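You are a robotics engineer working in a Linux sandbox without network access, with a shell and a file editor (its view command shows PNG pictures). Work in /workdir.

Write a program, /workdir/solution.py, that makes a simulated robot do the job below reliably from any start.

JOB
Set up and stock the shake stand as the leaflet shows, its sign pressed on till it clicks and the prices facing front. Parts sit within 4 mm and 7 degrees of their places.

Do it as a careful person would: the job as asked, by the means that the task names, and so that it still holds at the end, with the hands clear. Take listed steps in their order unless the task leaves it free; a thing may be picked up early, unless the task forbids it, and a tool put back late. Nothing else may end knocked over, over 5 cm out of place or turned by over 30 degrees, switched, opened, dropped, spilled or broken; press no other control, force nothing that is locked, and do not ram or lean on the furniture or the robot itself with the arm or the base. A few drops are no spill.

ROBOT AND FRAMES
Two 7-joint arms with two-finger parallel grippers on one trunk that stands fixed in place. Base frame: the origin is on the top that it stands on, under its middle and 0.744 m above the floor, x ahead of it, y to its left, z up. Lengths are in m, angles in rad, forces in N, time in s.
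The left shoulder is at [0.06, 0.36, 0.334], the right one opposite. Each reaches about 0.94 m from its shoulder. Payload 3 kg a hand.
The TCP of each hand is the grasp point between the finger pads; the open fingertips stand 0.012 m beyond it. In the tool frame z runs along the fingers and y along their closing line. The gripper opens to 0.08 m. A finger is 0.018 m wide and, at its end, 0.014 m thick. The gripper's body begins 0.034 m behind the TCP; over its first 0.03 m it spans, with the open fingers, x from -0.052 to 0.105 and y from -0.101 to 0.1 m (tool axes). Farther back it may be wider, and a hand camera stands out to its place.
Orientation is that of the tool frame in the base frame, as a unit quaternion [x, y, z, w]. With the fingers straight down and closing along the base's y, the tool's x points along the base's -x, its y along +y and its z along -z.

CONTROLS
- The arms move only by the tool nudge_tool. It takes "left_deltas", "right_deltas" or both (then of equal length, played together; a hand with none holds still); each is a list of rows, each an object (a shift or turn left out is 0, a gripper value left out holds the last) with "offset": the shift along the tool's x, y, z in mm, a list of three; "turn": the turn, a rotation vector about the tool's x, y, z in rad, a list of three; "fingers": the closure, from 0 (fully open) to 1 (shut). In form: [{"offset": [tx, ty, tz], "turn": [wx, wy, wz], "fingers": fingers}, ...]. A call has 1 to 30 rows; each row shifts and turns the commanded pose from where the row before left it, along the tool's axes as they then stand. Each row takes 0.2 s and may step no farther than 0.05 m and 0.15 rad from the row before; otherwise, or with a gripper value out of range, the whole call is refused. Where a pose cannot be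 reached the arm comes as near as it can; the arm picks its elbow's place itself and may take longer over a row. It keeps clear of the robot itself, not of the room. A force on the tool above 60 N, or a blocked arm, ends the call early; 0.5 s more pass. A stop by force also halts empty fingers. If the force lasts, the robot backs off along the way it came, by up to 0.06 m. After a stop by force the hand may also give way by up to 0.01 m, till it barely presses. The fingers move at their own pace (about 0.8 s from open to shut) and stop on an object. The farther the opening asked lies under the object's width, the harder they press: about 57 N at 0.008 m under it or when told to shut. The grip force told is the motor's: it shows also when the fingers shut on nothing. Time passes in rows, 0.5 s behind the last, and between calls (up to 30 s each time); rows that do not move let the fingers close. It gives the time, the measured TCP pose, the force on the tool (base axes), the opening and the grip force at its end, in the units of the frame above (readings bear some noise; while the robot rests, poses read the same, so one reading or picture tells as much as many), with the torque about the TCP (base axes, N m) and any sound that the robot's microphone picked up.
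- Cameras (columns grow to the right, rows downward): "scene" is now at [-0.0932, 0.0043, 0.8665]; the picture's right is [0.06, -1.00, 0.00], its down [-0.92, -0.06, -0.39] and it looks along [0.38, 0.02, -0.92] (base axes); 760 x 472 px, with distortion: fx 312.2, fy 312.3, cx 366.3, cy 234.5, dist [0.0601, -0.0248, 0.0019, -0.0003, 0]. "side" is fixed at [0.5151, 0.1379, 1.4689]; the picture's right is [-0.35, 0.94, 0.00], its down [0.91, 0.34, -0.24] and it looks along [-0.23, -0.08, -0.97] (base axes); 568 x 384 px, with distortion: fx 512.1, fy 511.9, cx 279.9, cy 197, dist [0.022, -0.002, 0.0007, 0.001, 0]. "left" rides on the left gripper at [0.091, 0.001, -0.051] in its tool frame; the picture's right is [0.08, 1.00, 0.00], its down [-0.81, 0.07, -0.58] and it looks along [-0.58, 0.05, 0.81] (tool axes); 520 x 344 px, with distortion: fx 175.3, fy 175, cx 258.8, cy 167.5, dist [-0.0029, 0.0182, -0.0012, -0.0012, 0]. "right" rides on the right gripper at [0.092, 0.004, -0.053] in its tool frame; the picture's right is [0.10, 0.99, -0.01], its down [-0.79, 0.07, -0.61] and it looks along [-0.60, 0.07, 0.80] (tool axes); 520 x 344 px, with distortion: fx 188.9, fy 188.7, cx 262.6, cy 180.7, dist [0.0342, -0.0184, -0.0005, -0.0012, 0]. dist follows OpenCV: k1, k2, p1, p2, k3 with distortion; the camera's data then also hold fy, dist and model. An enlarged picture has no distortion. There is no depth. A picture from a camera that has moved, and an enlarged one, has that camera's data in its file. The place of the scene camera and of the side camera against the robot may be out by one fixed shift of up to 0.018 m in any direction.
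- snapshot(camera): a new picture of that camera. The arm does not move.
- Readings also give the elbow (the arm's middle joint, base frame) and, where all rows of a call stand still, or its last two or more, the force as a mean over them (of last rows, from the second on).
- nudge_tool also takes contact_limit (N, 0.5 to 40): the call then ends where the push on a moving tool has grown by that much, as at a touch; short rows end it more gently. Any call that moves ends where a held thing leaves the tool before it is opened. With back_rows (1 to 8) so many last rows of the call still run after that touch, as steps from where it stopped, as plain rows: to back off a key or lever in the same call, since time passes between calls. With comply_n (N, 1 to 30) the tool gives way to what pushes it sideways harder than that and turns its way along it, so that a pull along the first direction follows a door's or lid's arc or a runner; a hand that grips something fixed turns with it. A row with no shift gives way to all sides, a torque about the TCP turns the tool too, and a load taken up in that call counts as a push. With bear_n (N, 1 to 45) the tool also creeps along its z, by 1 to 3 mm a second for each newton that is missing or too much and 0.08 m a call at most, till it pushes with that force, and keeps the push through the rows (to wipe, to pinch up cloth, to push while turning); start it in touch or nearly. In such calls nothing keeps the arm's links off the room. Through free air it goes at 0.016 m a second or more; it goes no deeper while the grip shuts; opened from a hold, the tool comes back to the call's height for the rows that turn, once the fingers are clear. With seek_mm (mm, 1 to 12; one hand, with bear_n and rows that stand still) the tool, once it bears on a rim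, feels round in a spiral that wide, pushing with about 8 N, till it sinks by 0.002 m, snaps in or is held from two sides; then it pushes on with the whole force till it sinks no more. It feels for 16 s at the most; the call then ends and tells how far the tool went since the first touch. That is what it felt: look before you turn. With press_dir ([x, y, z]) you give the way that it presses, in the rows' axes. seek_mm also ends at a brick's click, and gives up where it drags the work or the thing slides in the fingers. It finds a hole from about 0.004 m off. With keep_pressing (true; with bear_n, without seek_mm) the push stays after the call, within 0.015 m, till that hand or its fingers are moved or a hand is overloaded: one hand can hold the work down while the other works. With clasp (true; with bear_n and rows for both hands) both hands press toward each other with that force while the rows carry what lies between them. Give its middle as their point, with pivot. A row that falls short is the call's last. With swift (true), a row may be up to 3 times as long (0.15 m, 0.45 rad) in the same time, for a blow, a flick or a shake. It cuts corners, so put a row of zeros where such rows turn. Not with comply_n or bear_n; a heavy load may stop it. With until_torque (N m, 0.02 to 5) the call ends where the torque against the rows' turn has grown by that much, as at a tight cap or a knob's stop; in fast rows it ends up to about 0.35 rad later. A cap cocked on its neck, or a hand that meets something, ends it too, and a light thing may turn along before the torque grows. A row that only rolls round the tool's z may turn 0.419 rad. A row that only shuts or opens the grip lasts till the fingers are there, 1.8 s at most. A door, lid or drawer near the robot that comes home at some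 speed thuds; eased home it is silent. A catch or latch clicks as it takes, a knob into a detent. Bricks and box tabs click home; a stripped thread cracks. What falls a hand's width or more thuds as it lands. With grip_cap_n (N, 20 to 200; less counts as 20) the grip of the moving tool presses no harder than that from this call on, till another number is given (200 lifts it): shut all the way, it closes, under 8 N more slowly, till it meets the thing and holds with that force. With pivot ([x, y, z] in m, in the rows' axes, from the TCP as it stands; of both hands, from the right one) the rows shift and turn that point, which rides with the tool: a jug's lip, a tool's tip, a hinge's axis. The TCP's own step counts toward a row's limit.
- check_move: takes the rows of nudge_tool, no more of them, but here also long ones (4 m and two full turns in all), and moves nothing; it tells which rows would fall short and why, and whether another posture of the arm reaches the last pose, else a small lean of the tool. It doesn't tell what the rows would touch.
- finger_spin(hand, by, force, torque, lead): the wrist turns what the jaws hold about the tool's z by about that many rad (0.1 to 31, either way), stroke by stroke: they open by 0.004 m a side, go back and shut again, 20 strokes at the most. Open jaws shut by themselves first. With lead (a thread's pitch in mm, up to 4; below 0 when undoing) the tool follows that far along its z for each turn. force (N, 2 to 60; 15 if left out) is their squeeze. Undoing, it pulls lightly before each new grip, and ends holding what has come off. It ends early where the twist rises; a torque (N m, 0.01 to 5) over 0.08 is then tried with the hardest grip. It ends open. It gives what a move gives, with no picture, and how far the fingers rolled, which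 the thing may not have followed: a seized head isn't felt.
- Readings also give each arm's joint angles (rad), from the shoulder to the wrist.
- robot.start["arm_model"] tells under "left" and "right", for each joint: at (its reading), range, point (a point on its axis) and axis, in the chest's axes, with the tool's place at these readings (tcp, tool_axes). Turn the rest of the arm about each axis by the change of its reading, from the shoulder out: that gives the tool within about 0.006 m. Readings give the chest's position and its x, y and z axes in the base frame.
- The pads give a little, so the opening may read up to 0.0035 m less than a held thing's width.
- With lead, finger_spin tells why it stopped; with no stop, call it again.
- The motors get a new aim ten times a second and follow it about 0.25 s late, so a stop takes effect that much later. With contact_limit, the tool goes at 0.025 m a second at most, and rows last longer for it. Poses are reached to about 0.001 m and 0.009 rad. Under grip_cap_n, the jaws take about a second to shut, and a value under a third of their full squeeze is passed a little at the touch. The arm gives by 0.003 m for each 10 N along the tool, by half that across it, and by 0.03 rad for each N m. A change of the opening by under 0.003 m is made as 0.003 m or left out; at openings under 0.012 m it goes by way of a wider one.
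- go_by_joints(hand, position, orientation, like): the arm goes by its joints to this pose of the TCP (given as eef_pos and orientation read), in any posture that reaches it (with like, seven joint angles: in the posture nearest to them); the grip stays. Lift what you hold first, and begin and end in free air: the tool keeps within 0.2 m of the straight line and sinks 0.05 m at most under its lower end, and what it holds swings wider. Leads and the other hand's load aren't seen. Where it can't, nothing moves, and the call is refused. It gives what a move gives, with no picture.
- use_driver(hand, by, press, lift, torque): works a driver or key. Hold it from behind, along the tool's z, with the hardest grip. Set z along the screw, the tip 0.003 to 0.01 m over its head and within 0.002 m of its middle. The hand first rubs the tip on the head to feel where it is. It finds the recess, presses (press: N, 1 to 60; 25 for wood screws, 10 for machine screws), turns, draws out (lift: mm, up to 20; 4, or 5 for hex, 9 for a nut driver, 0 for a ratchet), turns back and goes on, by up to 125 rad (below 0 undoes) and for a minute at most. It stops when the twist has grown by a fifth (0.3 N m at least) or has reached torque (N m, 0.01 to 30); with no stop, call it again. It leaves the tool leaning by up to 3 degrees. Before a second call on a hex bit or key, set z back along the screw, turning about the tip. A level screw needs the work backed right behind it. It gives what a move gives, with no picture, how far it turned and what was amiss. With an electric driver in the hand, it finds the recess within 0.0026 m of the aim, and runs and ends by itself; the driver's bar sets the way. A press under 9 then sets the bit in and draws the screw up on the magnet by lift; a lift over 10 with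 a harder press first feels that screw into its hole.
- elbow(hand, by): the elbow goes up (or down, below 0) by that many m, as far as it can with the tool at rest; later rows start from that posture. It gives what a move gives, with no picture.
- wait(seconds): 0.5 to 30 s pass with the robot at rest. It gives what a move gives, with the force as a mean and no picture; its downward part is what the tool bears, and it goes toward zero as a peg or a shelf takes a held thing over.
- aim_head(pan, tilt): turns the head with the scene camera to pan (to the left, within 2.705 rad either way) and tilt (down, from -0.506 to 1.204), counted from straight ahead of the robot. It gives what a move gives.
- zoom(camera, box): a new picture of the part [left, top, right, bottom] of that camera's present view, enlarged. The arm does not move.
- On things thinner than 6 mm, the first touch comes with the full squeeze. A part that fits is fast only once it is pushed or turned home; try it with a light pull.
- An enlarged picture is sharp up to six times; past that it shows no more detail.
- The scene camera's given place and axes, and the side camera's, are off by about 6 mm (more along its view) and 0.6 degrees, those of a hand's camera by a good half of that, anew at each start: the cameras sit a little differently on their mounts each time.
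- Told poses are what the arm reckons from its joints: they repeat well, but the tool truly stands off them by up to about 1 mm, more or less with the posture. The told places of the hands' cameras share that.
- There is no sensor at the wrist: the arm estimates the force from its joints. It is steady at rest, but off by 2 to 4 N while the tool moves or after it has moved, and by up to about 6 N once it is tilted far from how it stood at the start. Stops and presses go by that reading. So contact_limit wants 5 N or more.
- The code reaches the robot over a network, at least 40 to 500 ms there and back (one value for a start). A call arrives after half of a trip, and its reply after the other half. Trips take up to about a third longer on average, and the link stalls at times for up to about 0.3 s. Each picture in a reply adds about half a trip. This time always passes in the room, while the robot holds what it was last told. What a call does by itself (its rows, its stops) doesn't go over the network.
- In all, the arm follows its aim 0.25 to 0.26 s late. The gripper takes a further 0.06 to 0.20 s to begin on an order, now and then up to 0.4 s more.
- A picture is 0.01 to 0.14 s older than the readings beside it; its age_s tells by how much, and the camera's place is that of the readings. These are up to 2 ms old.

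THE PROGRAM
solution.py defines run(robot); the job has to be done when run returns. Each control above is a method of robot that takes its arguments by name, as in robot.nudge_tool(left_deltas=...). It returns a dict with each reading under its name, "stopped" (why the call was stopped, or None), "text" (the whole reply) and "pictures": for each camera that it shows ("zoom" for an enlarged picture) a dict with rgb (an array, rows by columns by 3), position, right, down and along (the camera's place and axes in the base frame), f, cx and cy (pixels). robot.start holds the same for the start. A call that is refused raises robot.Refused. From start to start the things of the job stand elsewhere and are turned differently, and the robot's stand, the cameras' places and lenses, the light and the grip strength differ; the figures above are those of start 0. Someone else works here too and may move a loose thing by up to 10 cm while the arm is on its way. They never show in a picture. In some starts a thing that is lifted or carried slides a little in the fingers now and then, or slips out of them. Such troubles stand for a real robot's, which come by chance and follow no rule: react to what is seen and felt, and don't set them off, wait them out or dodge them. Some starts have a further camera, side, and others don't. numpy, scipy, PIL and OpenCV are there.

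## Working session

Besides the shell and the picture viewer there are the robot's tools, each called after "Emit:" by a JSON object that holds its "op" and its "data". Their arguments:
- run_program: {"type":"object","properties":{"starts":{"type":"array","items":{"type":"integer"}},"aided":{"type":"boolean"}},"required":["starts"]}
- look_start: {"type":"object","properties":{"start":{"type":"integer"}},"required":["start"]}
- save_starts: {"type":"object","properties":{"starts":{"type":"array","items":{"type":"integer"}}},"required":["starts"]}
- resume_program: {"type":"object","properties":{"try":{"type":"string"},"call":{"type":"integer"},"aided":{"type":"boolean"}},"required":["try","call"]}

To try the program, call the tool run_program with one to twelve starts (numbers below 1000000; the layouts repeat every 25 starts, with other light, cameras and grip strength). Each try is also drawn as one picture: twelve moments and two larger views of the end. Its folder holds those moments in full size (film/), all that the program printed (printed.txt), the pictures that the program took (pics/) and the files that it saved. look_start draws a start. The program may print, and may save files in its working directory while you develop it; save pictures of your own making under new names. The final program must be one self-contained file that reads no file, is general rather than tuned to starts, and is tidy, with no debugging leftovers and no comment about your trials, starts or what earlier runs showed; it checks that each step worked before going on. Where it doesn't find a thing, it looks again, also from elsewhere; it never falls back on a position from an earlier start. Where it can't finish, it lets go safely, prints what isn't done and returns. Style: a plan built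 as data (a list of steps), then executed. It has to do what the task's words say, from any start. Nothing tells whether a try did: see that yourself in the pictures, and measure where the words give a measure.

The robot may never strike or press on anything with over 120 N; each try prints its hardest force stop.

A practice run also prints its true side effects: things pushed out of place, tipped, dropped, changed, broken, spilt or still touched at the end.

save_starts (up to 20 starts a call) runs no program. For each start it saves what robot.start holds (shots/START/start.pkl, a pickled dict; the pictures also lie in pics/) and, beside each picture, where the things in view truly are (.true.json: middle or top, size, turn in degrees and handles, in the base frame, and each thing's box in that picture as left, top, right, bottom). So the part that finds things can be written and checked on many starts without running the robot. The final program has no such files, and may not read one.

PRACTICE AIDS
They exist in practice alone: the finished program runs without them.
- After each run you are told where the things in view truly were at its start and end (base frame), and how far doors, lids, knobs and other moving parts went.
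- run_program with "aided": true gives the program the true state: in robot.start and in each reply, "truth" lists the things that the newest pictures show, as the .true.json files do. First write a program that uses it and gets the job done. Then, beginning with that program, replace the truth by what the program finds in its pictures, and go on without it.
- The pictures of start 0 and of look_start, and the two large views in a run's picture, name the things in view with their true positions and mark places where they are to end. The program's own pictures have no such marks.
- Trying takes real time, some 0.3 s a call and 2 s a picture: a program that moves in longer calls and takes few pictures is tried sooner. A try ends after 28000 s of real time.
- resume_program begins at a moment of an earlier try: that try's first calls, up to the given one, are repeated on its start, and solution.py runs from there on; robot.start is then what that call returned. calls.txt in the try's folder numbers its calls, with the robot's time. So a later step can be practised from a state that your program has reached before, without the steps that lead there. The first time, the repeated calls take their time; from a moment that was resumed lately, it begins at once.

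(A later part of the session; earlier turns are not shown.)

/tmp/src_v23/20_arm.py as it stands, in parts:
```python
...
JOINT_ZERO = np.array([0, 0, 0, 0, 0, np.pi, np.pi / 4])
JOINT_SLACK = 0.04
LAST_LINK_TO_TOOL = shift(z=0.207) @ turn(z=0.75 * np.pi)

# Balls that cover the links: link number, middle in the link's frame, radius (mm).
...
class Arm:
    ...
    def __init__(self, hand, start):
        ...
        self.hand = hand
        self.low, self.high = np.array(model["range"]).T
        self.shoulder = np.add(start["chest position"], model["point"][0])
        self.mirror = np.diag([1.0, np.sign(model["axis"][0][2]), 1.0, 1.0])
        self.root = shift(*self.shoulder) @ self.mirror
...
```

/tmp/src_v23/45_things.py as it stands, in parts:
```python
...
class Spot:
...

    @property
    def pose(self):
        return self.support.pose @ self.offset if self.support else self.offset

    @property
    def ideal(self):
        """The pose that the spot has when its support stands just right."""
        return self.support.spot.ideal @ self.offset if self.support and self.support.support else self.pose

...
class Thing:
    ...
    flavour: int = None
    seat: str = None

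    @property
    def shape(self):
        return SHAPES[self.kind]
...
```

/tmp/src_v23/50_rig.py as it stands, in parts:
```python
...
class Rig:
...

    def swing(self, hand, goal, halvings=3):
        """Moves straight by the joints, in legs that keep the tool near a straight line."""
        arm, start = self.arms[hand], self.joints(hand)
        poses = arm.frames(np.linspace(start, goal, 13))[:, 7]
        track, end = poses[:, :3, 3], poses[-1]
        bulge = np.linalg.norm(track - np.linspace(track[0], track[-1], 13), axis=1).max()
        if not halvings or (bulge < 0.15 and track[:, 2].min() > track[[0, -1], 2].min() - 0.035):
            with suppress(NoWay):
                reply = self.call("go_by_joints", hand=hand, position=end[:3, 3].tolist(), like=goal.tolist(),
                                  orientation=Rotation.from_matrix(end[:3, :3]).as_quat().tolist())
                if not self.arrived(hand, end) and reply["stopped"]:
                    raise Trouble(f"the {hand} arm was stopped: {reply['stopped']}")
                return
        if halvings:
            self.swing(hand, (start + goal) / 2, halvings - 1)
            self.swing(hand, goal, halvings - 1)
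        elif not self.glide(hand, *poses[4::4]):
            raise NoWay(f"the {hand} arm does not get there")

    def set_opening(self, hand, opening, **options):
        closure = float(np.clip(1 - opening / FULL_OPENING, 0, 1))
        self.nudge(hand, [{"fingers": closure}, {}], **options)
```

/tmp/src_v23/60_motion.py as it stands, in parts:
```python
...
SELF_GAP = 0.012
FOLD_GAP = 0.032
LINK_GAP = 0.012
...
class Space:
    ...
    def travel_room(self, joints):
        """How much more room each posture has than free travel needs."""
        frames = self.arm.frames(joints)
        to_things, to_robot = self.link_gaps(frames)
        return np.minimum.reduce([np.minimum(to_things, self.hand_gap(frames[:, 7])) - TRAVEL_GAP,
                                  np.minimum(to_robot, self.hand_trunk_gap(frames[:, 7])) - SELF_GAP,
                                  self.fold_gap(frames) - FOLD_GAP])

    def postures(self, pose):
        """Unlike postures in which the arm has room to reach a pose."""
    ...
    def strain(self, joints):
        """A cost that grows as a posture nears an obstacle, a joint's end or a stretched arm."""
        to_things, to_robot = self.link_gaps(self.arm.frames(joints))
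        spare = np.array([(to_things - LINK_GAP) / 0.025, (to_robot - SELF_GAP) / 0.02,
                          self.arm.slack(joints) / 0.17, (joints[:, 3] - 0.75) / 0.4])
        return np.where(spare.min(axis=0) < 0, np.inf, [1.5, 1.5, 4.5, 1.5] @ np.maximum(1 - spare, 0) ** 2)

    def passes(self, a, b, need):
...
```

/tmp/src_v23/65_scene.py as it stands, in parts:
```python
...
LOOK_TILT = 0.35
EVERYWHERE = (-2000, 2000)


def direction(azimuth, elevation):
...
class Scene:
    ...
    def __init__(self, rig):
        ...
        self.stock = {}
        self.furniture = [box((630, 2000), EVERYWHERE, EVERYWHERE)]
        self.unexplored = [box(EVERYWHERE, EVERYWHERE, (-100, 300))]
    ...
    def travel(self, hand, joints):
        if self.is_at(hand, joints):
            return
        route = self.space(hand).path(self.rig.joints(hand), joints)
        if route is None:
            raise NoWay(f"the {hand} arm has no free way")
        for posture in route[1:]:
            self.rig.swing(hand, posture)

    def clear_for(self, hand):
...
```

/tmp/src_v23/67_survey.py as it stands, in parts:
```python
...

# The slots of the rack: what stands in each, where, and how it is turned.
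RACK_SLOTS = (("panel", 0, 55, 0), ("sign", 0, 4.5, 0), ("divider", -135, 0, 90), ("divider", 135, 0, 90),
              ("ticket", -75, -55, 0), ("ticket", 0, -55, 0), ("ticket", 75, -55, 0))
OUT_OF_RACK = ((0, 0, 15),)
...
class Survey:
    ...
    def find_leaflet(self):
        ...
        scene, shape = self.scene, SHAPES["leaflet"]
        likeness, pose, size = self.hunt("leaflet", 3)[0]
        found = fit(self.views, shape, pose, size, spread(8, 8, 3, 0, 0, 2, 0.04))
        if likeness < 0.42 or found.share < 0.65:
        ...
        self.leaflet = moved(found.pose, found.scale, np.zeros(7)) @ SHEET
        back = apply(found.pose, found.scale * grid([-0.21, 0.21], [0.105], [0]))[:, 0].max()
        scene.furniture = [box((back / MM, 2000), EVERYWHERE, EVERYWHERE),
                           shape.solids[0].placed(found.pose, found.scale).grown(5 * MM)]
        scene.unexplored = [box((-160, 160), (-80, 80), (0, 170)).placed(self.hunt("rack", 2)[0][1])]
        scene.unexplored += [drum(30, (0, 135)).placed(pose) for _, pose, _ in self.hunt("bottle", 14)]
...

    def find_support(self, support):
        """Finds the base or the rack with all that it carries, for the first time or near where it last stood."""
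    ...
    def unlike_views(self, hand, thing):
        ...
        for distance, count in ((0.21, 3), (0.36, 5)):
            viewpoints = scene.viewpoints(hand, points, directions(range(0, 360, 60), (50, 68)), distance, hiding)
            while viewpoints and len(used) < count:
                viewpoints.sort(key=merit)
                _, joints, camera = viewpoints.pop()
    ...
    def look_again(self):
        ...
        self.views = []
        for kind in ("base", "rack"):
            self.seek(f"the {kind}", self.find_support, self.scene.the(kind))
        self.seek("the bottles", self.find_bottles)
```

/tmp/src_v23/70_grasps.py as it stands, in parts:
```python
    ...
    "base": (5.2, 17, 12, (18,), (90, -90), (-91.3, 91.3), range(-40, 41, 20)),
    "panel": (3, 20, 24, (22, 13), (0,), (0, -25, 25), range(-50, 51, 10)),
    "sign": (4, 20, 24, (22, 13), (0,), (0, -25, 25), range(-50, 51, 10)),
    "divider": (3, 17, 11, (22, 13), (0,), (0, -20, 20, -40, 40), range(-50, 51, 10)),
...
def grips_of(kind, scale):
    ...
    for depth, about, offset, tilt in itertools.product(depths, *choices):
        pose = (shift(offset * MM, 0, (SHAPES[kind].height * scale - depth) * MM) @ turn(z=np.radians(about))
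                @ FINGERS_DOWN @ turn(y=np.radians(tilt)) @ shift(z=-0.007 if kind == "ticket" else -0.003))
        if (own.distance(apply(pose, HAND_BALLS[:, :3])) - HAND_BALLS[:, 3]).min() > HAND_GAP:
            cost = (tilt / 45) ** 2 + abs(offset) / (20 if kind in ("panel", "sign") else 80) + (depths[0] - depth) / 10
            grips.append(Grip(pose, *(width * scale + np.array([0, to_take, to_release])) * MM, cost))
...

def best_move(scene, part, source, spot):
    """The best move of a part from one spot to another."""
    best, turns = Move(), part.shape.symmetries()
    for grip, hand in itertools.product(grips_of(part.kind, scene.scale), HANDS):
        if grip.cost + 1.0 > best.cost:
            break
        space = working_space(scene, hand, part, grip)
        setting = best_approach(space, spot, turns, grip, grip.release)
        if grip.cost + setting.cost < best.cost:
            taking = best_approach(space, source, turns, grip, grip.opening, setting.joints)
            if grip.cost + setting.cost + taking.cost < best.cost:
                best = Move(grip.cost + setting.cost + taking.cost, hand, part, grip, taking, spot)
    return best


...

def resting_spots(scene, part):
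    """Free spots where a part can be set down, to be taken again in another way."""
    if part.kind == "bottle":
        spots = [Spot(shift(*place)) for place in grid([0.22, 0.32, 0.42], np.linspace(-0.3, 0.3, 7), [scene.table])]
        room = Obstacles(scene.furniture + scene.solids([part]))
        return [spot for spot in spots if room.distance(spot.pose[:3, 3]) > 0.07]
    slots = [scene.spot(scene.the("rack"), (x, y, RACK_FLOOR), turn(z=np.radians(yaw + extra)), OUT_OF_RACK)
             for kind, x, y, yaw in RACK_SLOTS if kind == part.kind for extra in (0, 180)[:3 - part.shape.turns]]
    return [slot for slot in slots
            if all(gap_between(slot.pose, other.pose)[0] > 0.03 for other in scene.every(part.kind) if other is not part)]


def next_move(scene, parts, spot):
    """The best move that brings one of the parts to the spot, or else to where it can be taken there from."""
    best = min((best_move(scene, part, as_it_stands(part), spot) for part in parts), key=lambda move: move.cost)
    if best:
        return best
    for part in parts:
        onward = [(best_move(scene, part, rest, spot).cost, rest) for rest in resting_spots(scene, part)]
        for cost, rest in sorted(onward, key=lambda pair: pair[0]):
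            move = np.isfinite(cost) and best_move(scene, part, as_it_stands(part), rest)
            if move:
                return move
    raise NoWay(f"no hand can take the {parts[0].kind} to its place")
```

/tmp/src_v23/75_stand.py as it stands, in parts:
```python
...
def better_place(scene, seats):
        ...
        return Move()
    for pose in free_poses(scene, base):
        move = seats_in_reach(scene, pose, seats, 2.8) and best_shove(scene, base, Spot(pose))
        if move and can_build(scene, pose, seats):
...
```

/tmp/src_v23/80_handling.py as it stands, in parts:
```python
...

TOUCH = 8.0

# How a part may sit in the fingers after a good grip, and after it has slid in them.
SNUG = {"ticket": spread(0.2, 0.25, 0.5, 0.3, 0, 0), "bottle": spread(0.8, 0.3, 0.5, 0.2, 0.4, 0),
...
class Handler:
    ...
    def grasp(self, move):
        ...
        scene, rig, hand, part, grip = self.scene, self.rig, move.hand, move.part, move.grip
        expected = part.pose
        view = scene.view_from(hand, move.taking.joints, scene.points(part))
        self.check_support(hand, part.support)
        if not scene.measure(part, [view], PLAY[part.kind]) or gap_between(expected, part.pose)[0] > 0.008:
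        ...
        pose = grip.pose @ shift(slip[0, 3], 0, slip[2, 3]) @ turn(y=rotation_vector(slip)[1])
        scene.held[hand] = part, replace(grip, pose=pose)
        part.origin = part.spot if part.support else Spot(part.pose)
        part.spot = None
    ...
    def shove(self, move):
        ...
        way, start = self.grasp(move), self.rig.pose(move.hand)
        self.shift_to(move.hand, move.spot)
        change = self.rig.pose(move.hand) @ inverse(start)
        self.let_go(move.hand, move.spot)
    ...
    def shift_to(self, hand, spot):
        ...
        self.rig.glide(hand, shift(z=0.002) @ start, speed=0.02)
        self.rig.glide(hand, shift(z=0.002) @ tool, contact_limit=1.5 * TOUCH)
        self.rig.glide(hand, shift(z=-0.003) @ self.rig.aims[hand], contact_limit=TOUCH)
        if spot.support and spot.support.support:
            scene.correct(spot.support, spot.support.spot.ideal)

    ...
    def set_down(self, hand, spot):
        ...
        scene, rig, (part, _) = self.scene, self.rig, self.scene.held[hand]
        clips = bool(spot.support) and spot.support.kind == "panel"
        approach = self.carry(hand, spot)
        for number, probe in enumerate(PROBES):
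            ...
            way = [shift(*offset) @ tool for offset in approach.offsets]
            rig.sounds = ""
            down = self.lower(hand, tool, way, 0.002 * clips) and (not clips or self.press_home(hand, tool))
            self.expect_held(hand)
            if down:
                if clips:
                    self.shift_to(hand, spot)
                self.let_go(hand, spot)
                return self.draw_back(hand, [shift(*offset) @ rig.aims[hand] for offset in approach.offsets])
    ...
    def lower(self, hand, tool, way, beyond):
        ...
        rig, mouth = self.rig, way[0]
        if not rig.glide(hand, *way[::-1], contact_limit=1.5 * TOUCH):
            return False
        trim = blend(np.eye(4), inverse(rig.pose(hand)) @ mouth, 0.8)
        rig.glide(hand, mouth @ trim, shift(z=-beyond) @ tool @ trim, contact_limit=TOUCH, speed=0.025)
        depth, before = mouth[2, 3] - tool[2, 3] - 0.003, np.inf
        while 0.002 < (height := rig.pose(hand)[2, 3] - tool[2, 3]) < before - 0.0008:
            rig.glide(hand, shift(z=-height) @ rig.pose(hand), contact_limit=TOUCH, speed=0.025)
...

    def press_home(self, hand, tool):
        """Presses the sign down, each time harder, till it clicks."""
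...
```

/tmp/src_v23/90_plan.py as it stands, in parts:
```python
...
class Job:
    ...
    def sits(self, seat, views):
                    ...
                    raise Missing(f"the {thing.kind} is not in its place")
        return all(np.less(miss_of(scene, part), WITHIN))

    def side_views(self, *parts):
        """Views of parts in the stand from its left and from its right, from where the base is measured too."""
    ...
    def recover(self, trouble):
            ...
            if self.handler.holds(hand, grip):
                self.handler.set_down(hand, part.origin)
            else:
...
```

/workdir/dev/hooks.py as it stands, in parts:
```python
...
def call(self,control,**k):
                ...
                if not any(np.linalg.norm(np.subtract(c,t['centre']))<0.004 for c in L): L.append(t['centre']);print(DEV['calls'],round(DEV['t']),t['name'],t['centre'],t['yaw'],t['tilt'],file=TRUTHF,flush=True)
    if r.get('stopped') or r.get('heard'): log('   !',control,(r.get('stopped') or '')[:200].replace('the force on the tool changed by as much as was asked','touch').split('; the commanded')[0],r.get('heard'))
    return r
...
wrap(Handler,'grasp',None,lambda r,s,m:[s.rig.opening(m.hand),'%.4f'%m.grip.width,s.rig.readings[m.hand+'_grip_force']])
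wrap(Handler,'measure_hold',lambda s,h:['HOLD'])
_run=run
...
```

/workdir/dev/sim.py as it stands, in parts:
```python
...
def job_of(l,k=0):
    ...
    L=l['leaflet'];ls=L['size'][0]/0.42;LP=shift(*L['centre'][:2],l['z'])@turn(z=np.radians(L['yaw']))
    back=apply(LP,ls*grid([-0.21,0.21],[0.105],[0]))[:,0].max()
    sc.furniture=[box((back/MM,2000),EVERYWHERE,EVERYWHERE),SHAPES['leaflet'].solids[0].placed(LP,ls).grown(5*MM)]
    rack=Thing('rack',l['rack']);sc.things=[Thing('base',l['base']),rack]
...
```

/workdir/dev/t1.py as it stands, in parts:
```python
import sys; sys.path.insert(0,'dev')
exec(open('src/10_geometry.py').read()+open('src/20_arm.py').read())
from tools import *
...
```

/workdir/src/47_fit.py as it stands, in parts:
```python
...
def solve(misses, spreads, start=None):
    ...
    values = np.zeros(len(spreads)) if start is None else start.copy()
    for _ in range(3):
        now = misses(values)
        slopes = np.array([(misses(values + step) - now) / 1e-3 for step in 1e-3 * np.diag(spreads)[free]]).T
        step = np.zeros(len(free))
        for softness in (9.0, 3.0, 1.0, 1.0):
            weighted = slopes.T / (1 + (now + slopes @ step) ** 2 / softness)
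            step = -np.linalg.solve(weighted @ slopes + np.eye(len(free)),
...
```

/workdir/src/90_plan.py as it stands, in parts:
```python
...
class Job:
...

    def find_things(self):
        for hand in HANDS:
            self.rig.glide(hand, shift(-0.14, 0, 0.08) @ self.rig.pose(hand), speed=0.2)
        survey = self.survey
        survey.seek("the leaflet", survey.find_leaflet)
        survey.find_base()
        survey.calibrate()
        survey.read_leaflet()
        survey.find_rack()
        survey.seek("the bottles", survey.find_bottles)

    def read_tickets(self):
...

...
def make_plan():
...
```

View /workdir/v/a.png

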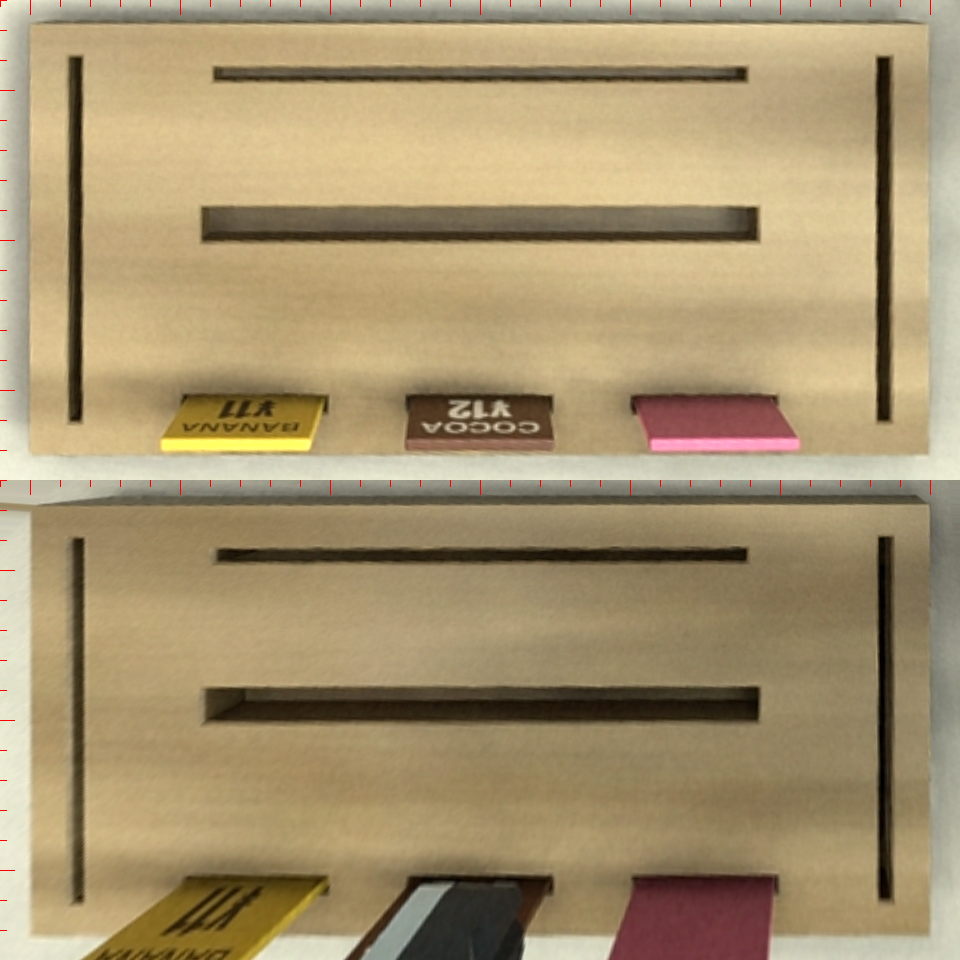

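```bash
cd /workdir && python - <<'EOF'
exec(open('dev/ed.py').read())
edit('src/20_arm.py',('''        self.low, self.high = np.array(model["range"]).T
''','''        self.low, self.high = np.array(model["range"]).T
        self.low[1] = max(self.low[1], -LEAN_BACK)
'''),('JOINT_SLACK = 0.04\n','JOINT_SLACK = 0.04\nLEAN_BACK = 0.85\n'))
edit('src/60_motion.py',('FOLD_GAP = 0.032','FOLD_GAP = 0.035'),
('''        to_things, to_robot = self.link_gaps(self.arm.frames(joints))
        spare = np.array([(to_things - LINK_GAP) / 0.025, (to_robot - SELF_GAP) / 0.02,
                          self.arm.slack(joints) / 0.17, (joints[:, 3] - 0.75) / 0.4])
        return np.where(spare.min(axis=0) < 0, np.inf, [1.5, 1.5, 4.5, 1.5] @ np.maximum(1 - spare, 0) ** 2)
''','''        frames = self.arm.frames(joints)
        to_things, to_robot = self.link_gaps(frames)
        spare = np.array([(to_things - LINK_GAP) / 0.025, (to_robot - SELF_GAP) / 0.02,
                          (self.fold_gap(frames) - FOLD_GAP) / 0.025,
                          self.arm.slack(joints) / 0.17, (joints[:, 3] - 0.75) / 0.4])
        return np.where(spare.min(axis=0) < 0, np.inf, [1.5, 1.5, 2, 4.5, 1.5] @ np.maximum(1 - spare, 0) ** 2)
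'''))
edit('src/65_scene.py',('box((630, 2000), EVERYWHERE, EVERYWHERE)','WALL.placed(shift(0.6))'),
('EVERYWHERE = (-2000, 2000)\n','EVERYWHERE = (-2000, 2000)\nWALL = box((-12, 2000), EVERYWHERE, EVERYWHERE)\n'))
edit('src/67_survey.py',('''        back = apply(found.pose, found.scale * grid([-0.21, 0.21], [0.105], [0]))[:, 0].max()
        scene.furniture = [box((back / MM, 2000), EVERYWHERE, EVERYWHERE),
                           shape.solids[0].placed(found.pose, found.scale).grown(5 * MM)]
''','''        easel = shape.solids[0].placed(found.pose, found.scale).grown(5 * MM)
        scene.furniture = [WALL.placed(self.wall_behind(found.pose[:3, 3], easel)), easel]
'''),('''    def find_support(self, support):''','''    def wall_behind(self, place, easel):
        """The pose of the wall's foot: the clearest line on the table close behind the leaflet's place."""
        field_ = place + grid(np.arange(-0.1, 0.4, 0.004), np.arange(-0.7, 1.2, 0.02), [0]).reshape(125, 95, 3)
        steps = 0
        for view in self.views:
            shades = np.log(cv2.GaussianBlur(view.colours(field_), (3, 3), 0) + 8)
            shown = view.shows(field_.reshape(-1, 3), [easel]).reshape(field_.shape[:2])
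            steps += np.minimum(np.linalg.norm(shades[4:] - shades[:-4], axis=2), 0.6) * shown[4:] * shown[:-4]
        columns = np.arange(95)

        def clearness(line):
            rows = (line[0] + 0.1 - line[1] * (field_[0, :, 1] - place[1])) / 0.004 - 2
            return steps[np.rint(rows).astype(int), columns].sum()

        behind, slant, _ = max(grid(np.arange(0.09, 0.2, 0.004), np.arange(-0.14, 0.141, 0.005), [0]), key=clearness)
        return shift(*place) @ shift(behind) @ turn(z=np.arctan(slant))

    def find_support(self, support):'''))
EOF
cat > dev/t26.py <<'EOF'
exec(open('/workdir/dev/sim.py').read())
TRUE={0:(.664,.686),1:(.748,.74),2:(.758,.75),3:(.764,.783),4:(.752,.744),5:(.77,.766),6:(.732,.748),7:(.706,.682),8:(.749,.712),9:(.76,.758),10:(.768,.738),11:(.758,.722)}
for run in sorted(glob.glob('runs/021_*')+glob.glob('runs/022_*')+glob.glob('runs/025_*')):
    k=int(run.split('start')[1])%25;l=layout(k);job=job_of(l,k);s=job.survey;sc=job.scene;sc.things=[];sc.furniture=sc.furniture[:1];sc.scale=1;sc.table=-0.005
    s.views=[ldv(run,n) for n in range(1,5)];t=time.time()
    L=l['leaflet'];LP=shift(*L['centre'][:2],-0.005)@turn(z=np.radians(L['yaw']))
    W=s.wall_behind(LP[:3,3],SHAPES['leaflet'].solids[0].placed(LP,L['size'][0]/0.42).grown(5*MM))
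    print(run,[round((W[0,3]-np.tan(yaw_of(W))*(y-W[1,3])-x)*1000) for y,x in zip((.1,.5),TRUE[k])],round(W[0,3]-LP[0,3],3),round(yaw_of(W),3),'%.1f'%(time.time()-t))
EOF
python dev/t26.py
```

```text
runs/021_start101 [-19, -11] 0.13 0.0 0.3
runs/021_start102 [-16, -22] 0.102 0.035 0.3
runs/021_start103 [-6, -7] 0.114 -0.045 0.3
runs/021_start104 [-22, -22] 0.106 0.02 0.3
runs/021_start105 [-15, -7] 0.118 -0.01 0.3
runs/021_start106 [6, 2] 0.13 -0.03 0.3
runs/021_start107 [-10, -16] 0.114 0.075 0.3
runs/021_start108 [-26, -31] 0.118 0.105 0.3
runs/021_start109 [-29, -23] 0.118 -0.01 0.3
runs/021_start110 [-18, -18] 0.118 0.075 0.3
runs/021_start111 [-1, 3] 0.114 0.08 0.3
runs/022_start1 [6, 10] 0.158 0.01 0.2
runs/022_start105 [-15, -7] 0.118 -0.01 0.3
runs/022_start106 [8, 6] 0.13 -0.035 0.3
runs/022_start3 [-2, -3] 0.118 -0.045 0.3
runs/025_start4 [-25, -29] 0.106 0.03 0.3
runs/025_start7 [-6, -12] 0.118 0.075 0.3
runs/025_start8 [-25, -28] 0.118 0.1 0.3
runs/025_start9 [-33, -31] 0.118 0.0 0.3
```

```bash
cd /workdir && python - <<'EOF'
exec(open('dev/ed.py').read())
s=open('src/67_survey.py').read()
old=s[s.index('    def wall_behind('):s.index('    def find_support(')]
edit('src/67_survey.py',(old,'''    def wall_behind(self, place, easel):
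        """The pose of the wall's foot: the clearest line on the table close behind the leaflet's place."""
        xs, ys, steps = np.arange(-0.1, 0.35, 0.004), np.arange(-0.7, 1.2, 0.02), 0
        ground = place + grid(xs, ys, [0]).reshape(len(xs), len(ys), 3)
        for view in self.views:
            shades = np.log(cv2.GaussianBlur(view.colours(ground), (3, 3), 0) + 8)
            shown = view.shows(ground.reshape(-1, 3), [easel]).reshape(ground.shape[:2])
            steps += np.minimum(np.linalg.norm(shades[4:] - shades[:-4], axis=2), 0.6) * shown[4:] * shown[:-4]
        lines = itertools.product(np.arange(0.1, 0.135, 0.004), np.arange(-0.14, 0.141, 0.005))
        behind, slant = max(lines, key=lambda line: steps[np.searchsorted(xs[2:], line[0] - line[1] * ys),
                                                          np.arange(len(ys))].sum())
        return shift(*place) @ shift(behind) @ turn(z=slant)

'''),
('''            viewpoints = scene.viewpoints(hand, points, directions(range(0, 360, 60), (50, 68)), distance, hiding)
''','''            viewpoints = scene.viewpoints(hand, points, directions(range(0, 360, 60), (50, 68)), distance, hiding)
            viewpoints = viewpoints[:max(6, sum(cost < 1.6 for cost, _, _ in viewpoints))]
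'''),
('''        likeness, pose, size = self.hunt("leaflet", 3)[0]
''','''        del scene.furniture[1:]
        likeness, pose, size = self.hunt("leaflet", 3)[0]
'''),
('''        for kind in ("base", "rack"):
            self.seek(f"the {kind}", self.find_support, self.scene.the(kind))
        self.seek("the bottles", self.find_bottles)
''','''        if self.scene.every("bottle"):
            for kind in ("base", "rack"):
                self.seek(f"the {kind}", self.find_support, self.scene.the(kind))
            self.seek("the bottles", self.find_bottles)
'''),('("sign", 0, 4.5, 0)','("sign", 0, SIGN_SLOT, 0)'),('# The slots of the rack: what stands in each, where, and how it is turned.\n','# The slots of the rack: what stands in each, where, and how it is turned.\nSIGN_SLOT = 5\n'))
edit('src/65_scene.py',('box((-12, 2000)','box((-5, 2000)'),
('''        if self.is_at(hand, joints):
            return
        route = self.space(hand).path(self.rig.joints(hand), joints)
        if route is None:
            raise NoWay(f"the {hand} arm has no free way")
        for posture in route[1:]:
            self.rig.swing(hand, posture)
''','''        """Takes an arm to a posture by a free way, and seeks a new way if the arm strays from it."""
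        for _ in range(3):
            route = [] if self.is_at(hand, joints) else self.space(hand).path(self.rig.joints(hand), joints)
            if route is not None and all(self.rig.swing(hand, posture) for posture in route[1:]):
                return
        raise NoWay(f"the {hand} arm has no free way")
'''))
s=open('src/50_rig.py').read()
old=s[s.index('    def swing('):s.index('    def set_opening(')]
edit('src/50_rig.py',(old,'''    def swing(self, hand, goal, halvings=3):
        """Moves straight by the joints, in legs that keep the tool near a line; tells whether it kept to them."""
        arm, start = self.arms[hand], self.joints(hand)
        poses = arm.frames(np.linspace(start, goal, 13))[:, 7]
        track, end = poses[:, :3, 3], poses[-1]
        bulge = np.linalg.norm(track - np.linspace(track[0], track[-1], 13), axis=1).max()
        if not halvings or (bulge < 0.15 and track[:, 2].min() > track[[0, -1], 2].min() - 0.035):
            with suppress(NoWay):
                reply = self.call("go_by_joints", hand=hand, position=end[:3, 3].tolist(), like=goal.tolist(),
                                  orientation=Rotation.from_matrix(end[:3, :3]).as_quat().tolist())
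                if not self.arrived(hand, end) and reply["stopped"]:
                    raise Trouble(f"the {hand} arm was stopped: {reply['stopped']}")
                return self.stands_like(hand, goal)
        if halvings:
            return self.swing(hand, (start + goal) / 2, halvings - 1) and self.swing(hand, goal, halvings - 1)
        return self.glide(hand, *poses[4::4]) and self.stands_like(hand, goal)

    def stands_like(self, hand, joints):
        """Whether all the arm's links are close to where that posture has them."""
        here, there = Arm.balls(self.arms[hand].frames([self.joints(hand), joints]))
        return np.linalg.norm(here - there, axis=1).max() < 0.06

'''))
s=open('src/70_grasps.py').read()
old=s[s.index('    slots = [scene.spot(scene.the("rack")'):s.index('def next_move(')]
edit('src/70_grasps.py',(old,'''    slots = [(x, y, yaw) for kind, x, y, yaw in RACK_SLOTS if kind == part.kind]
    if part.kind == "ticket":
        slots = itertools.product((-66, 0, 66), [SIGN_SLOT], (0, 180))
    spots = [scene.spot(scene.the("rack"), (x, y, RACK_FLOOR), turn(z=np.radians(yaw)), OUT_OF_RACK)
             for x, y, yaw in slots]
    others = [other.pose for other in scene.every(part.kind) if other is not part]
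    return [spot for spot in spots if all(gap_between(spot.pose, pose)[0] > 0.03 for pose in others)]


'''))
edit('src/80_handling.py',('''        self.rig.glide(hand, shift(z=0.002) @ tool, contact_limit=1.5 * TOUCH)
''','''        self.rig.glide(hand, shift(z=0.002) @ tool, contact_limit=1.5 * TOUCH if spot.support else DRAG)
'''),('TOUCH = 8.0\n','TOUCH = 8.0\nDRAG = 35.0\n'))
edit('src/90_plan.py',('''    def find_things(self):
        for hand in HANDS:
            self.rig.glide(hand, shift(-0.14, 0, 0.08) @ self.rig.pose(hand), speed=0.2)
        survey = self.survey
        survey.seek("the leaflet", survey.find_leaflet)
        survey.find_base()
        survey.calibrate()
        survey.read_leaflet()
        survey.find_rack()
        survey.seek("the bottles", survey.find_bottles)
''','''    def draw_in_hands(self):
        for hand in HANDS:
            self.rig.glide(hand, shift(-0.14, 0, 0.08) @ self.rig.pose(hand), speed=0.2)

    def find_leaflet(self):
        self.survey.seek("the leaflet", self.survey.find_leaflet)

    def find_base(self):
        self.survey.find_base()
        self.survey.calibrate()

    def read_leaflet(self):
        self.survey.read_leaflet()

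    def find_parts(self):
        self.survey.find_rack()
        self.survey.seek("the bottles", self.survey.find_bottles)
'''),('''        if move := better_place(self.scene, seats):
            self.handler.shove(move)
            self.survey.seek("the base", self.survey.find_support, move.part)
''','''        for _ in range(3):
            if not (move := better_place(self.scene, seats)):
                return
            self.handler.shove(move)
            self.survey.seek("the base", self.survey.find_support, move.part)
'''),('''    return [Step("find the parts and read the leaflet", Job.find_things),
''','''    return [Step("draw the hands in", Job.draw_in_hands),
            Step("find the leaflet", Job.find_leaflet),
            Step("find the base", Job.find_base),
            Step("read the leaflet", Job.read_leaflet),
            Step("find the parts and the bottles", Job.find_parts),
'''))
edit('dev/hooks.py',("wrap(Handler,'measure_hold'","wrap(Handler,'shift_to',None,lambda r,s,h,sp:[s.rig.readings[h+'_contact_force'],s.rig.readings[h+'_moment'],rnd((s.rig.pose(h)@inverse(s.scene.held[h][1].pose)-sp.ideal)[:3,3]/MM)])\nwrap(Handler,'measure_hold'"),
("    if r.get('stopped') or r.get('heard'):","    if control=='nudge_tool' and ('near' in r['text'] or 'short' in r['text']): log('   ?',r['text'][:260].replace(chr(10),' | '))\n    if r.get('stopped') or r.get('heard'):"))
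s=open('dev/sim.py').read()
s=s.replace("""    back=apply(LP,ls*grid([-0.21,0.21],[0.105],[0]))[:,0].max()
    sc.furniture=[box((back/MM,2000),EVERYWHERE,EVERYWHERE),""","""    sc.furniture=[WALL.placed(shift(*LP[:3,3])@shift(0.118)@turn(z=[-.055,0,.03,-.045,.02,0,-.03,.075,.1,0,.075,.08][k%25] if k%25<12 else 0)),""")
open('dev/sim.py','w').write(s)
EOF
sed -i 's/^    if m:$/    if 1:/; s/job.scene.the(.base.).pose=m.spot.pose;/job.scene.the("base").pose=m.spot.pose if m else l["base"];/' dev/t23.py
export OMP_NUM_THREADS=1; (timeout 1500 python dev/t23.py 0 2 4 6 8 10 > /tmp/a.txt 2>&1 &  timeout 1500 python dev/t23.py 1 3 5 7 9 11 > /tmp/b.txt 2>&1; wait); cat /tmp/a.txt /tmp/b.txt
```

```text
Still running in the background as job /tmp/bash_jobs.1000/7d8bdf16dc8f (pid 6071).
```

```bash
cat /tmp/a.txt /tmp/b.txt
```

```text
0 ([211.0, 8.0], 61) -> stay 43s
    p:R1.1 s:L1.7 d:R1.2 d:L1.4 b:L0.8 b:L2.0 b:L1.0 b:R7.2 b:L0.8 b:L1.4 t:L2.0 t:L2.2 t:L1.9
2 ([374.0, 146.0], -8) -> stay 26s
    p:L0.2 s:L0.2 d:L1.0 d:L1.2 b:R0.8 b:R1.1 b:R0.9 b:R0.4 b:L0.9 b:L0.3 t:L1.3 t:L1.3 t:L1.5
4 ([184.0, 41.0], -91) -> (([274.0, -49.0], -66), 'right', np.float64(1.4)) 220s
    p:R1.1 s:L2.8 d:R0.6 d:L1.3 b:L1.0 b:L1.5 b:L1.5 b:L0.8 b:L0.4 b:L0.3 t:L4.2 t:L3.9 t:R6.9
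6 ([385.0, 128.0], 139) -> stay 30s
    p:L0.3 s:L0.3 d:L0.8 d:L0.8 b:L0.7 b:R1.3 b:R0.9 b:R0.3 b:L0.7 b:L0.8 t:L1.2 t:L1.5 t:L1.1
8 ([372.0, 88.0], 111) -> (([352.0, 88.0], 111), 'left', np.float64(1.3)) 45s
    p:R1.0 s:L2.0 d:R0.9 d:L1.0 b:R0.9 b:L2.1 b:R1.2 b:L0.8 b:L0.6 b:R0.5 t:L1.9 t:L3.5R2.0 t:L2.2
10 ([321.0, 131.0], 97) -> stay 39s
    p:R1.1 s:L1.3 d:L0.9 d:R1.4 b:L0.7 b:R1.1 b:R0.8 b:L0.9 b:L0.4 b:R0.4 t:L1.6 t:L1.7 t:L1.5
1 ([378.0, 145.0], -81) -> stay 63s
    p:L1.1 s:L0.8 d:R0.8 d:L1.2 b:R0.9 b:R1.3 b:R0.9 b:R0.6 b:L0.4 b:L2.2 t:L3.2 t:L7.3 t:L2.2
3 ([400.0, 125.0], 0) -> stay 34s
    p:L1.0 s:L0.9 d:L0.9 d:R4.0 b:R0.7 b:L2.2 b:L1.1 b:L0.4 b:L0.5 b:L0.3 t:L1.7 t:L1.9 t:L1.5
5 ([392.0, -178.0], 106) -> stay 36s
    p:L0.3 s:L0.4 d:L0.7 d:L0.7 b:R0.5 b:R1.9 b:R0.9 b:R0.6 b:L1.4 b:R0.5 t:R1.8 t:R1.5 t:R1.5
7 ([289.0, 181.0], -88) -> (([329.0, 201.0], -48), 'right', np.float64(1.9)) 92s
    p:L0.9 s:L1.0 d:L3.5 d:L6.0 b:L2.3 b:R1.2 b:L0.9 b:R0.9 b:L1.0 b:L0.2 t:L3.1 t:L4.0 t:L1.8
9 ([281.0, 98.0], -125) -> (([301.0, 78.0], -113), 'right', np.float64(1.9)) 58s
    p:R0.9 s:L0.9 d:R0.4 d:L1.2 b:R1.0 b:R2.4 b:R1.2 b:L0.4 b:L1.1 b:L0.6 t:R2.3 t:L7.1 t:L2.2
```

```bash
cd /workdir && kill -- -$(cat /tmp/bash_jobs.1000/7d8bdf16dc8f/pid); export OMP_NUM_THREADS=1; timeout 300 python dev/t19.py 11; cat dev/t21.py
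```

```text
11 1.04 ([321.0, 10.0], -76) ([239.0, 336.0], -98) [0.67, -0.23] p:R1.9 s:XXX d:R0.9 d:L1.8 b:L0.7 b:L1.2 b:R0.7 b:L0.6 b:R1.2 b:L0.3 t:L4.1 t:XXX t:L3.9 106s
exec(open('/workdir/dev/sim.py').read())
def dbg(sc,p,g,h,spot,slants=(0,1.6)):
    sp=working_space(sc,h,p,g)
    for T in p.shape.symmetries():
        tool=spot.pose@T@g.pose;J=sp.postures(tool);print('tool x',rnd(tool[:3,0]),'z',rnd(tool[:3,2]),len(J),'finger gap',rnd(sp.finger_gap(tool[None],g.release)/MM))
        out=unit((tool[:3,3]-sp.arm.shoulder)*[1,1,0])
        for q in (J[np.argsort(sp.strain(J))[:2]] if len(J) else []):
          for sl in slants:
            qq=q
            for d in (0,0.015,0.03,0.06,0.09,0.12):
                P_=shift(*(UP*(0.015+d)*(d>0)+sl*out*d))@tool
                (qq,),(ok,)=sp.arm.follow(qq,P_);F=sp.arm.frames(qq)
                print('   ',sl,d,ok,rnd(qq,2),'strain',rnd(sp.strain(qq[None])),'gaps',rnd(np.ravel(sp.link_gaps(F))/MM,0),'hand',rnd(sp.hand_gap(P_)/MM,0),'trunk',rnd(sp.hand_trunk_gap(P_)/MM,0),'fold',rnd(sp.fold_gap(F)/MM,0))
if __name__=='__main__':
    job=job_of(layout(11),11);sc=job.scene;sc.things.remove(sc.the('panel'));p=sc.the('sign')
    dbg(sc,p,grips_of('sign',sc.scale)[0],'left',p.spot)
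```

```bash
cd /workdir && cat > /tmp/q.py <<'EOF'
exec(open('/workdir/dev/sim.py').read())
job=job_of(layout(11),11);sc=job.scene;seats=stand_seats();seats[0].settle(sc,sc.the('panel'));p=sc.the('sign');spot=seats[1].spot(sc)
HOLDS['sign']=(4, 20, 24, (22,), (0,), (0, -25, 25,-50,50,-70,70), range(-70, 71, 10))
for g in grips_of('sign',sc.scale):
  if g.pose[0,3]>=0 or 1:
    o=[]
    for h in HANDS:
        sp=working_space(sc,h,p,g)
        a=best_approach(sp,p.spot,p.shape.symmetries(),g,g.opening)
        o+=[a.cost,best_approach(sp,spot,p.shape.symmetries(),g,g.release).cost if a else -1]
    if min(o[0],o[2])<99: print(rnd(g.pose[0,3]*1000,0),rnd(np.degrees(np.arcsin(g.pose[0,2])),0),rnd(o))
EOF
python /tmp/q.py | head -60
```

```text
-71.0 10.0 [2.4, 0.0, inf, -1.0]
71.0 -10.0 [2.4, 0.1, inf, -1.0]
-71.0 20.0 [3.3, 0.1, 1.5, 0.1]
71.0 -20.0 [3.4, 0.1, 1.5, 0.1]
-72.0 30.0 [4.2, 0.1, 0.9, 0.2]
-72.0 40.0 [1.8, 0.1, 0.9, 0.3]
```

```bash
cd /workdir && python - <<'EOF'
exec(open('dev/ed.py').read())
edit('src/45_things.py',('''    seat: str = None
''','''    seat: str = None
    clicked: bool = False
    tried: tuple = ()
'''),('''    @property
    def corners(self):''','''    @property
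    def clips(self):
        return bool(self.support) and self.support.kind == "panel"

    @property
    def corners(self):'''),
('''self.offset if self.support and self.support.support else self.pose''','''self.offset if self.clips else self.pose'''))
s=open('src/70_grasps.py').read()
old=s[s.index('def resting_spots('):]
edit('src/70_grasps.py',(old,'''def resting_spots(scene, part):
    """Free spots where a part can be set down, to be taken again in another way: in the rack, then on the table."""
    slots = [(x, y, yaw) for kind, x, y, yaw in RACK_SLOTS if kind == part.kind]
    if part.kind == "ticket":
        slots = itertools.product((-66, 0, 66), [SIGN_SLOT], (0, 180))
    others = [other.pose for other in scene.every(part.kind) if other is not part]
    for x, y, yaw in slots:
        spot = scene.spot(scene.the("rack"), (x, y, RACK_FLOOR), turn(z=np.radians(yaw)), OUT_OF_RACK)
        if all(gap_between(spot.pose, pose)[0] > 0.03 for pose in others):
            yield spot
    places = grid([0.26, 0.34, 0.42], np.linspace(-0.32, 0.32, 9), [scene.table])
    room = Obstacles(scene.furniture + scene.solids([part])).distance(places)
    for index, quarters in itertools.product(np.argsort(-room)[:3], {"bottle": [0], "ticket": range(4)}.get(part.kind, ())):
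        if room[index] > 0.07:
            yield Spot(shift(*places[index]) @ turn(z=quarters * np.pi / 2))


def next_move(scene, parts, spot):
    """The best move that brings one of the parts to the spot, or else to where it can be taken there from."""
    best = min((best_move(scene, part, as_it_stands(part), spot) for part in parts), key=lambda move: move.cost)
    for part in parts if best.cost > 8 else ():
        for rest in resting_spots(scene, part):
            if best_move(scene, part, rest, spot, min(best.cost - 3, 6)):
                if move := best_move(scene, part, as_it_stands(part), rest, best.cost - 3):
                    return move
    if not best:
        raise NoWay(f"no hand can take the {parts[0].kind} to its place")
    return best
'''),
('''def best_move(scene, part, source, spot):
    """The best move of a part from one spot to another."""
    best, turns = Move(), part.shape.symmetries()
    for grip, hand in itertools.product(grips_of(part.kind, scene.scale), HANDS):
        if grip.cost + 1.0 > best.cost:
            break
        space = working_space(scene, hand, part, grip)
        setting = best_approach(space, spot, turns, grip, grip.release)
        if grip.cost + setting.cost < best.cost:
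            taking = best_approach(space, source, turns, grip, grip.opening, setting.joints)
            if grip.cost + setting.cost + taking.cost < best.cost:
                best = Move(grip.cost + setting.cost + taking.cost, hand, part, grip, taking, spot)
    return best
''','''def best_move(scene, part, source, spot, most=np.inf):
    """The best move of a part from one spot to another. A move like one that was tried before counts as harder."""
    best, turns = Move(most), part.shape.symmetries()
    for grip, hand in itertools.product(grips_of(part.kind, scene.scale), HANDS):
        if grip.cost + 1.0 > best.cost:
            break
        space = working_space(scene, hand, part, grip)
        doubt = 1.5 ** sum(hand == used and gap_between(grip.pose, pose)[1] < 0.3 for used, pose in part.tried)
        setting = best_approach(space, spot, turns, grip, grip.release)
        if grip.cost + doubt * setting.cost < best.cost:
            taking = best_approach(space, source, turns, grip, grip.opening, setting.joints)
            if (cost := grip.cost + doubt * (setting.cost + taking.cost)) < best.cost:
                best = Move(cost, hand, part, grip, taking, spot)
    return best
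'''),
('"panel": (3, 20, 24, (22, 13), (0,), (0, -25, 25),','"panel": (3, 20, 24, (22, 13), (0,), (0, -25, 25, -60, 60),'),
('"sign": (4, 20, 24, (22, 13), (0,), (0, -25, 25),','"sign": (4, 20, 24, (22, 13), (0,), (0, -25, 25, -50, 50, -75, 75),'),
('''        pose = (shift(offset * MM, 0,''','''        pose = (shift(offset * scale * MM, 0,'''),
('abs(offset) / (20 if kind in ("panel", "sign") else 80)','abs(offset) / (30 if kind in ("panel", "sign") else 80)'))
s=open('src/75_stand.py').read()
old=s[s.index('    for pose in free_poses(scene, base):\n        move'):]
edit('src/75_stand.py',(old,'''    poses = free_poses(scene, base)
    for cost in (2.6, 2.0, 1.6, 1.3):
        moves = (best_shove(scene, base, Spot(pose)) for pose in poses if seats_in_reach(scene, pose, seats, cost))
        move = next(filter(None, moves), Move())
        if move and can_build(scene, move.spot.pose, seats):
            return move
    return Move()
'''))
edit('src/80_handling.py',('''        expected = part.pose
        view = scene.view_from''','''        expected = part.pose
        part.tried += (hand, grip.pose),
        view = scene.view_from'''),
('''        self.shift_to(move.hand, move.spot)
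''','''        if move.spot.clips and not move.part.clicked:
            self.press_home(move.hand, move.spot)
        self.shift_to(move.hand, move.spot)
'''),
('''        if spot.support and spot.support.support:
''','''        if spot.clips:
'''),
('''        clips = bool(spot.support) and spot.support.kind == "panel"
''',''),
('''            rig.sounds = ""
            down = self.lower(hand, tool, way, 0.002 * clips) and (not clips or self.press_home(hand, tool))
            self.expect_held(hand)
            if down:
                if clips:
                    self.shift_to(hand, spot)
''','''            down = self.lower(hand, tool, way, 0.002 * spot.clips)
            self.expect_held(hand)
            if down:
                if spot.clips:
                    self.press_home(hand, spot)
                    self.shift_to(hand, spot)
'''),
('''        scene.held[hand] = part, replace(grip, pose=pose)
''','''        scene.held[hand], rig.sounds = (part, replace(grip, pose=pose)), ""
'''),
('''        if not rig.glide(hand, *way[::-1], contact_limit=1.5 * TOUCH):
            return False
''','''        if not rig.glide(hand, *way[::-1], contact_limit=1.5 * TOUCH):
            if rig.readings["stopped"]:
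                return False
            self.draw_back(hand, way)
            raise NoWay(f"the {hand} arm does not get there")
'''))
s=open('src/80_handling.py').read()
old=s[s.index('    def press_home('):]
edit('src/80_handling.py',(old,'''    def press_home(self, hand, spot):
        """Presses the sign down, each time harder, till it clicks; but only if it is held near its middle."""
        rig, (sign, grip) = self.rig, self.scene.held[hand]
        for force in (16, 26, 36, 45) if abs(grip.pose[0, 3]) < 0.035 else ():
            if "snap" in rig.sounds or rig.pose(hand)[2, 3] < (spot.pose @ grip.pose)[2, 3] - 0.004:
                break
            rig.nudge(hand, [{}] * 8, bear_n=force, press_dir=(-rig.pose(hand)[2, :3]).tolist())
            rig.aims[hand] = rig.pose(hand)
        sign.clicked = "snap" in rig.sounds

    def put_away(self, hand):
        """Sets the held part down wherever it can rest."""
        part, _ = self.scene.held[hand]
        for spot in resting_spots(self.scene, part):
            with suppress(NoWay):
                return self.set_down(hand, spot)
        self.set_down(hand, part.origin)
'''))
edit('src/90_plan.py',('self.handler.set_down(hand, part.origin)','self.handler.put_away(hand)'),
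('''        return all(np.less(miss_of(scene, part), WITHIN))

    def side_views''','''        return part.clicked == part.spot.clips and all(np.less(miss_of(scene, part), WITHIN))

    def side_views'''))
EOF
./mk; export OMP_NUM_THREADS=1; (timeout 550 python dev/t23.py 11 > /tmp/a.txt 2>&1 &  timeout 550 python dev/t23.py 8 4 > /tmp/b.txt 2>&1; wait); cat /tmp/a.txt /tmp/b.txt
```

```text
8 ([372.0, 88.0], 111) -> (([352.0, 88.0], 111), 'left', np.float64(1.3)) 63s
    p:R1.0 s:L2.0 d:R0.9 d:L1.1 b:R0.9 b:L2.1 b:R1.2 b:L0.8 b:L0.6 b:R0.5 t:L1.9 t:L2.7L2.2 t:L2.2
4 ([184.0, 41.0], -91) -> (([274.0, -49.0], -66), 'right', np.float64(1.5)) 233s
    p:R1.1 s:L2.4 d:R0.6 d:L1.3 b:L1.0 b:L1.5 b:L1.5 b:L0.8 b:L0.4 b:L0.3 t:L4.2 t:L3.9 t:R6.9
```

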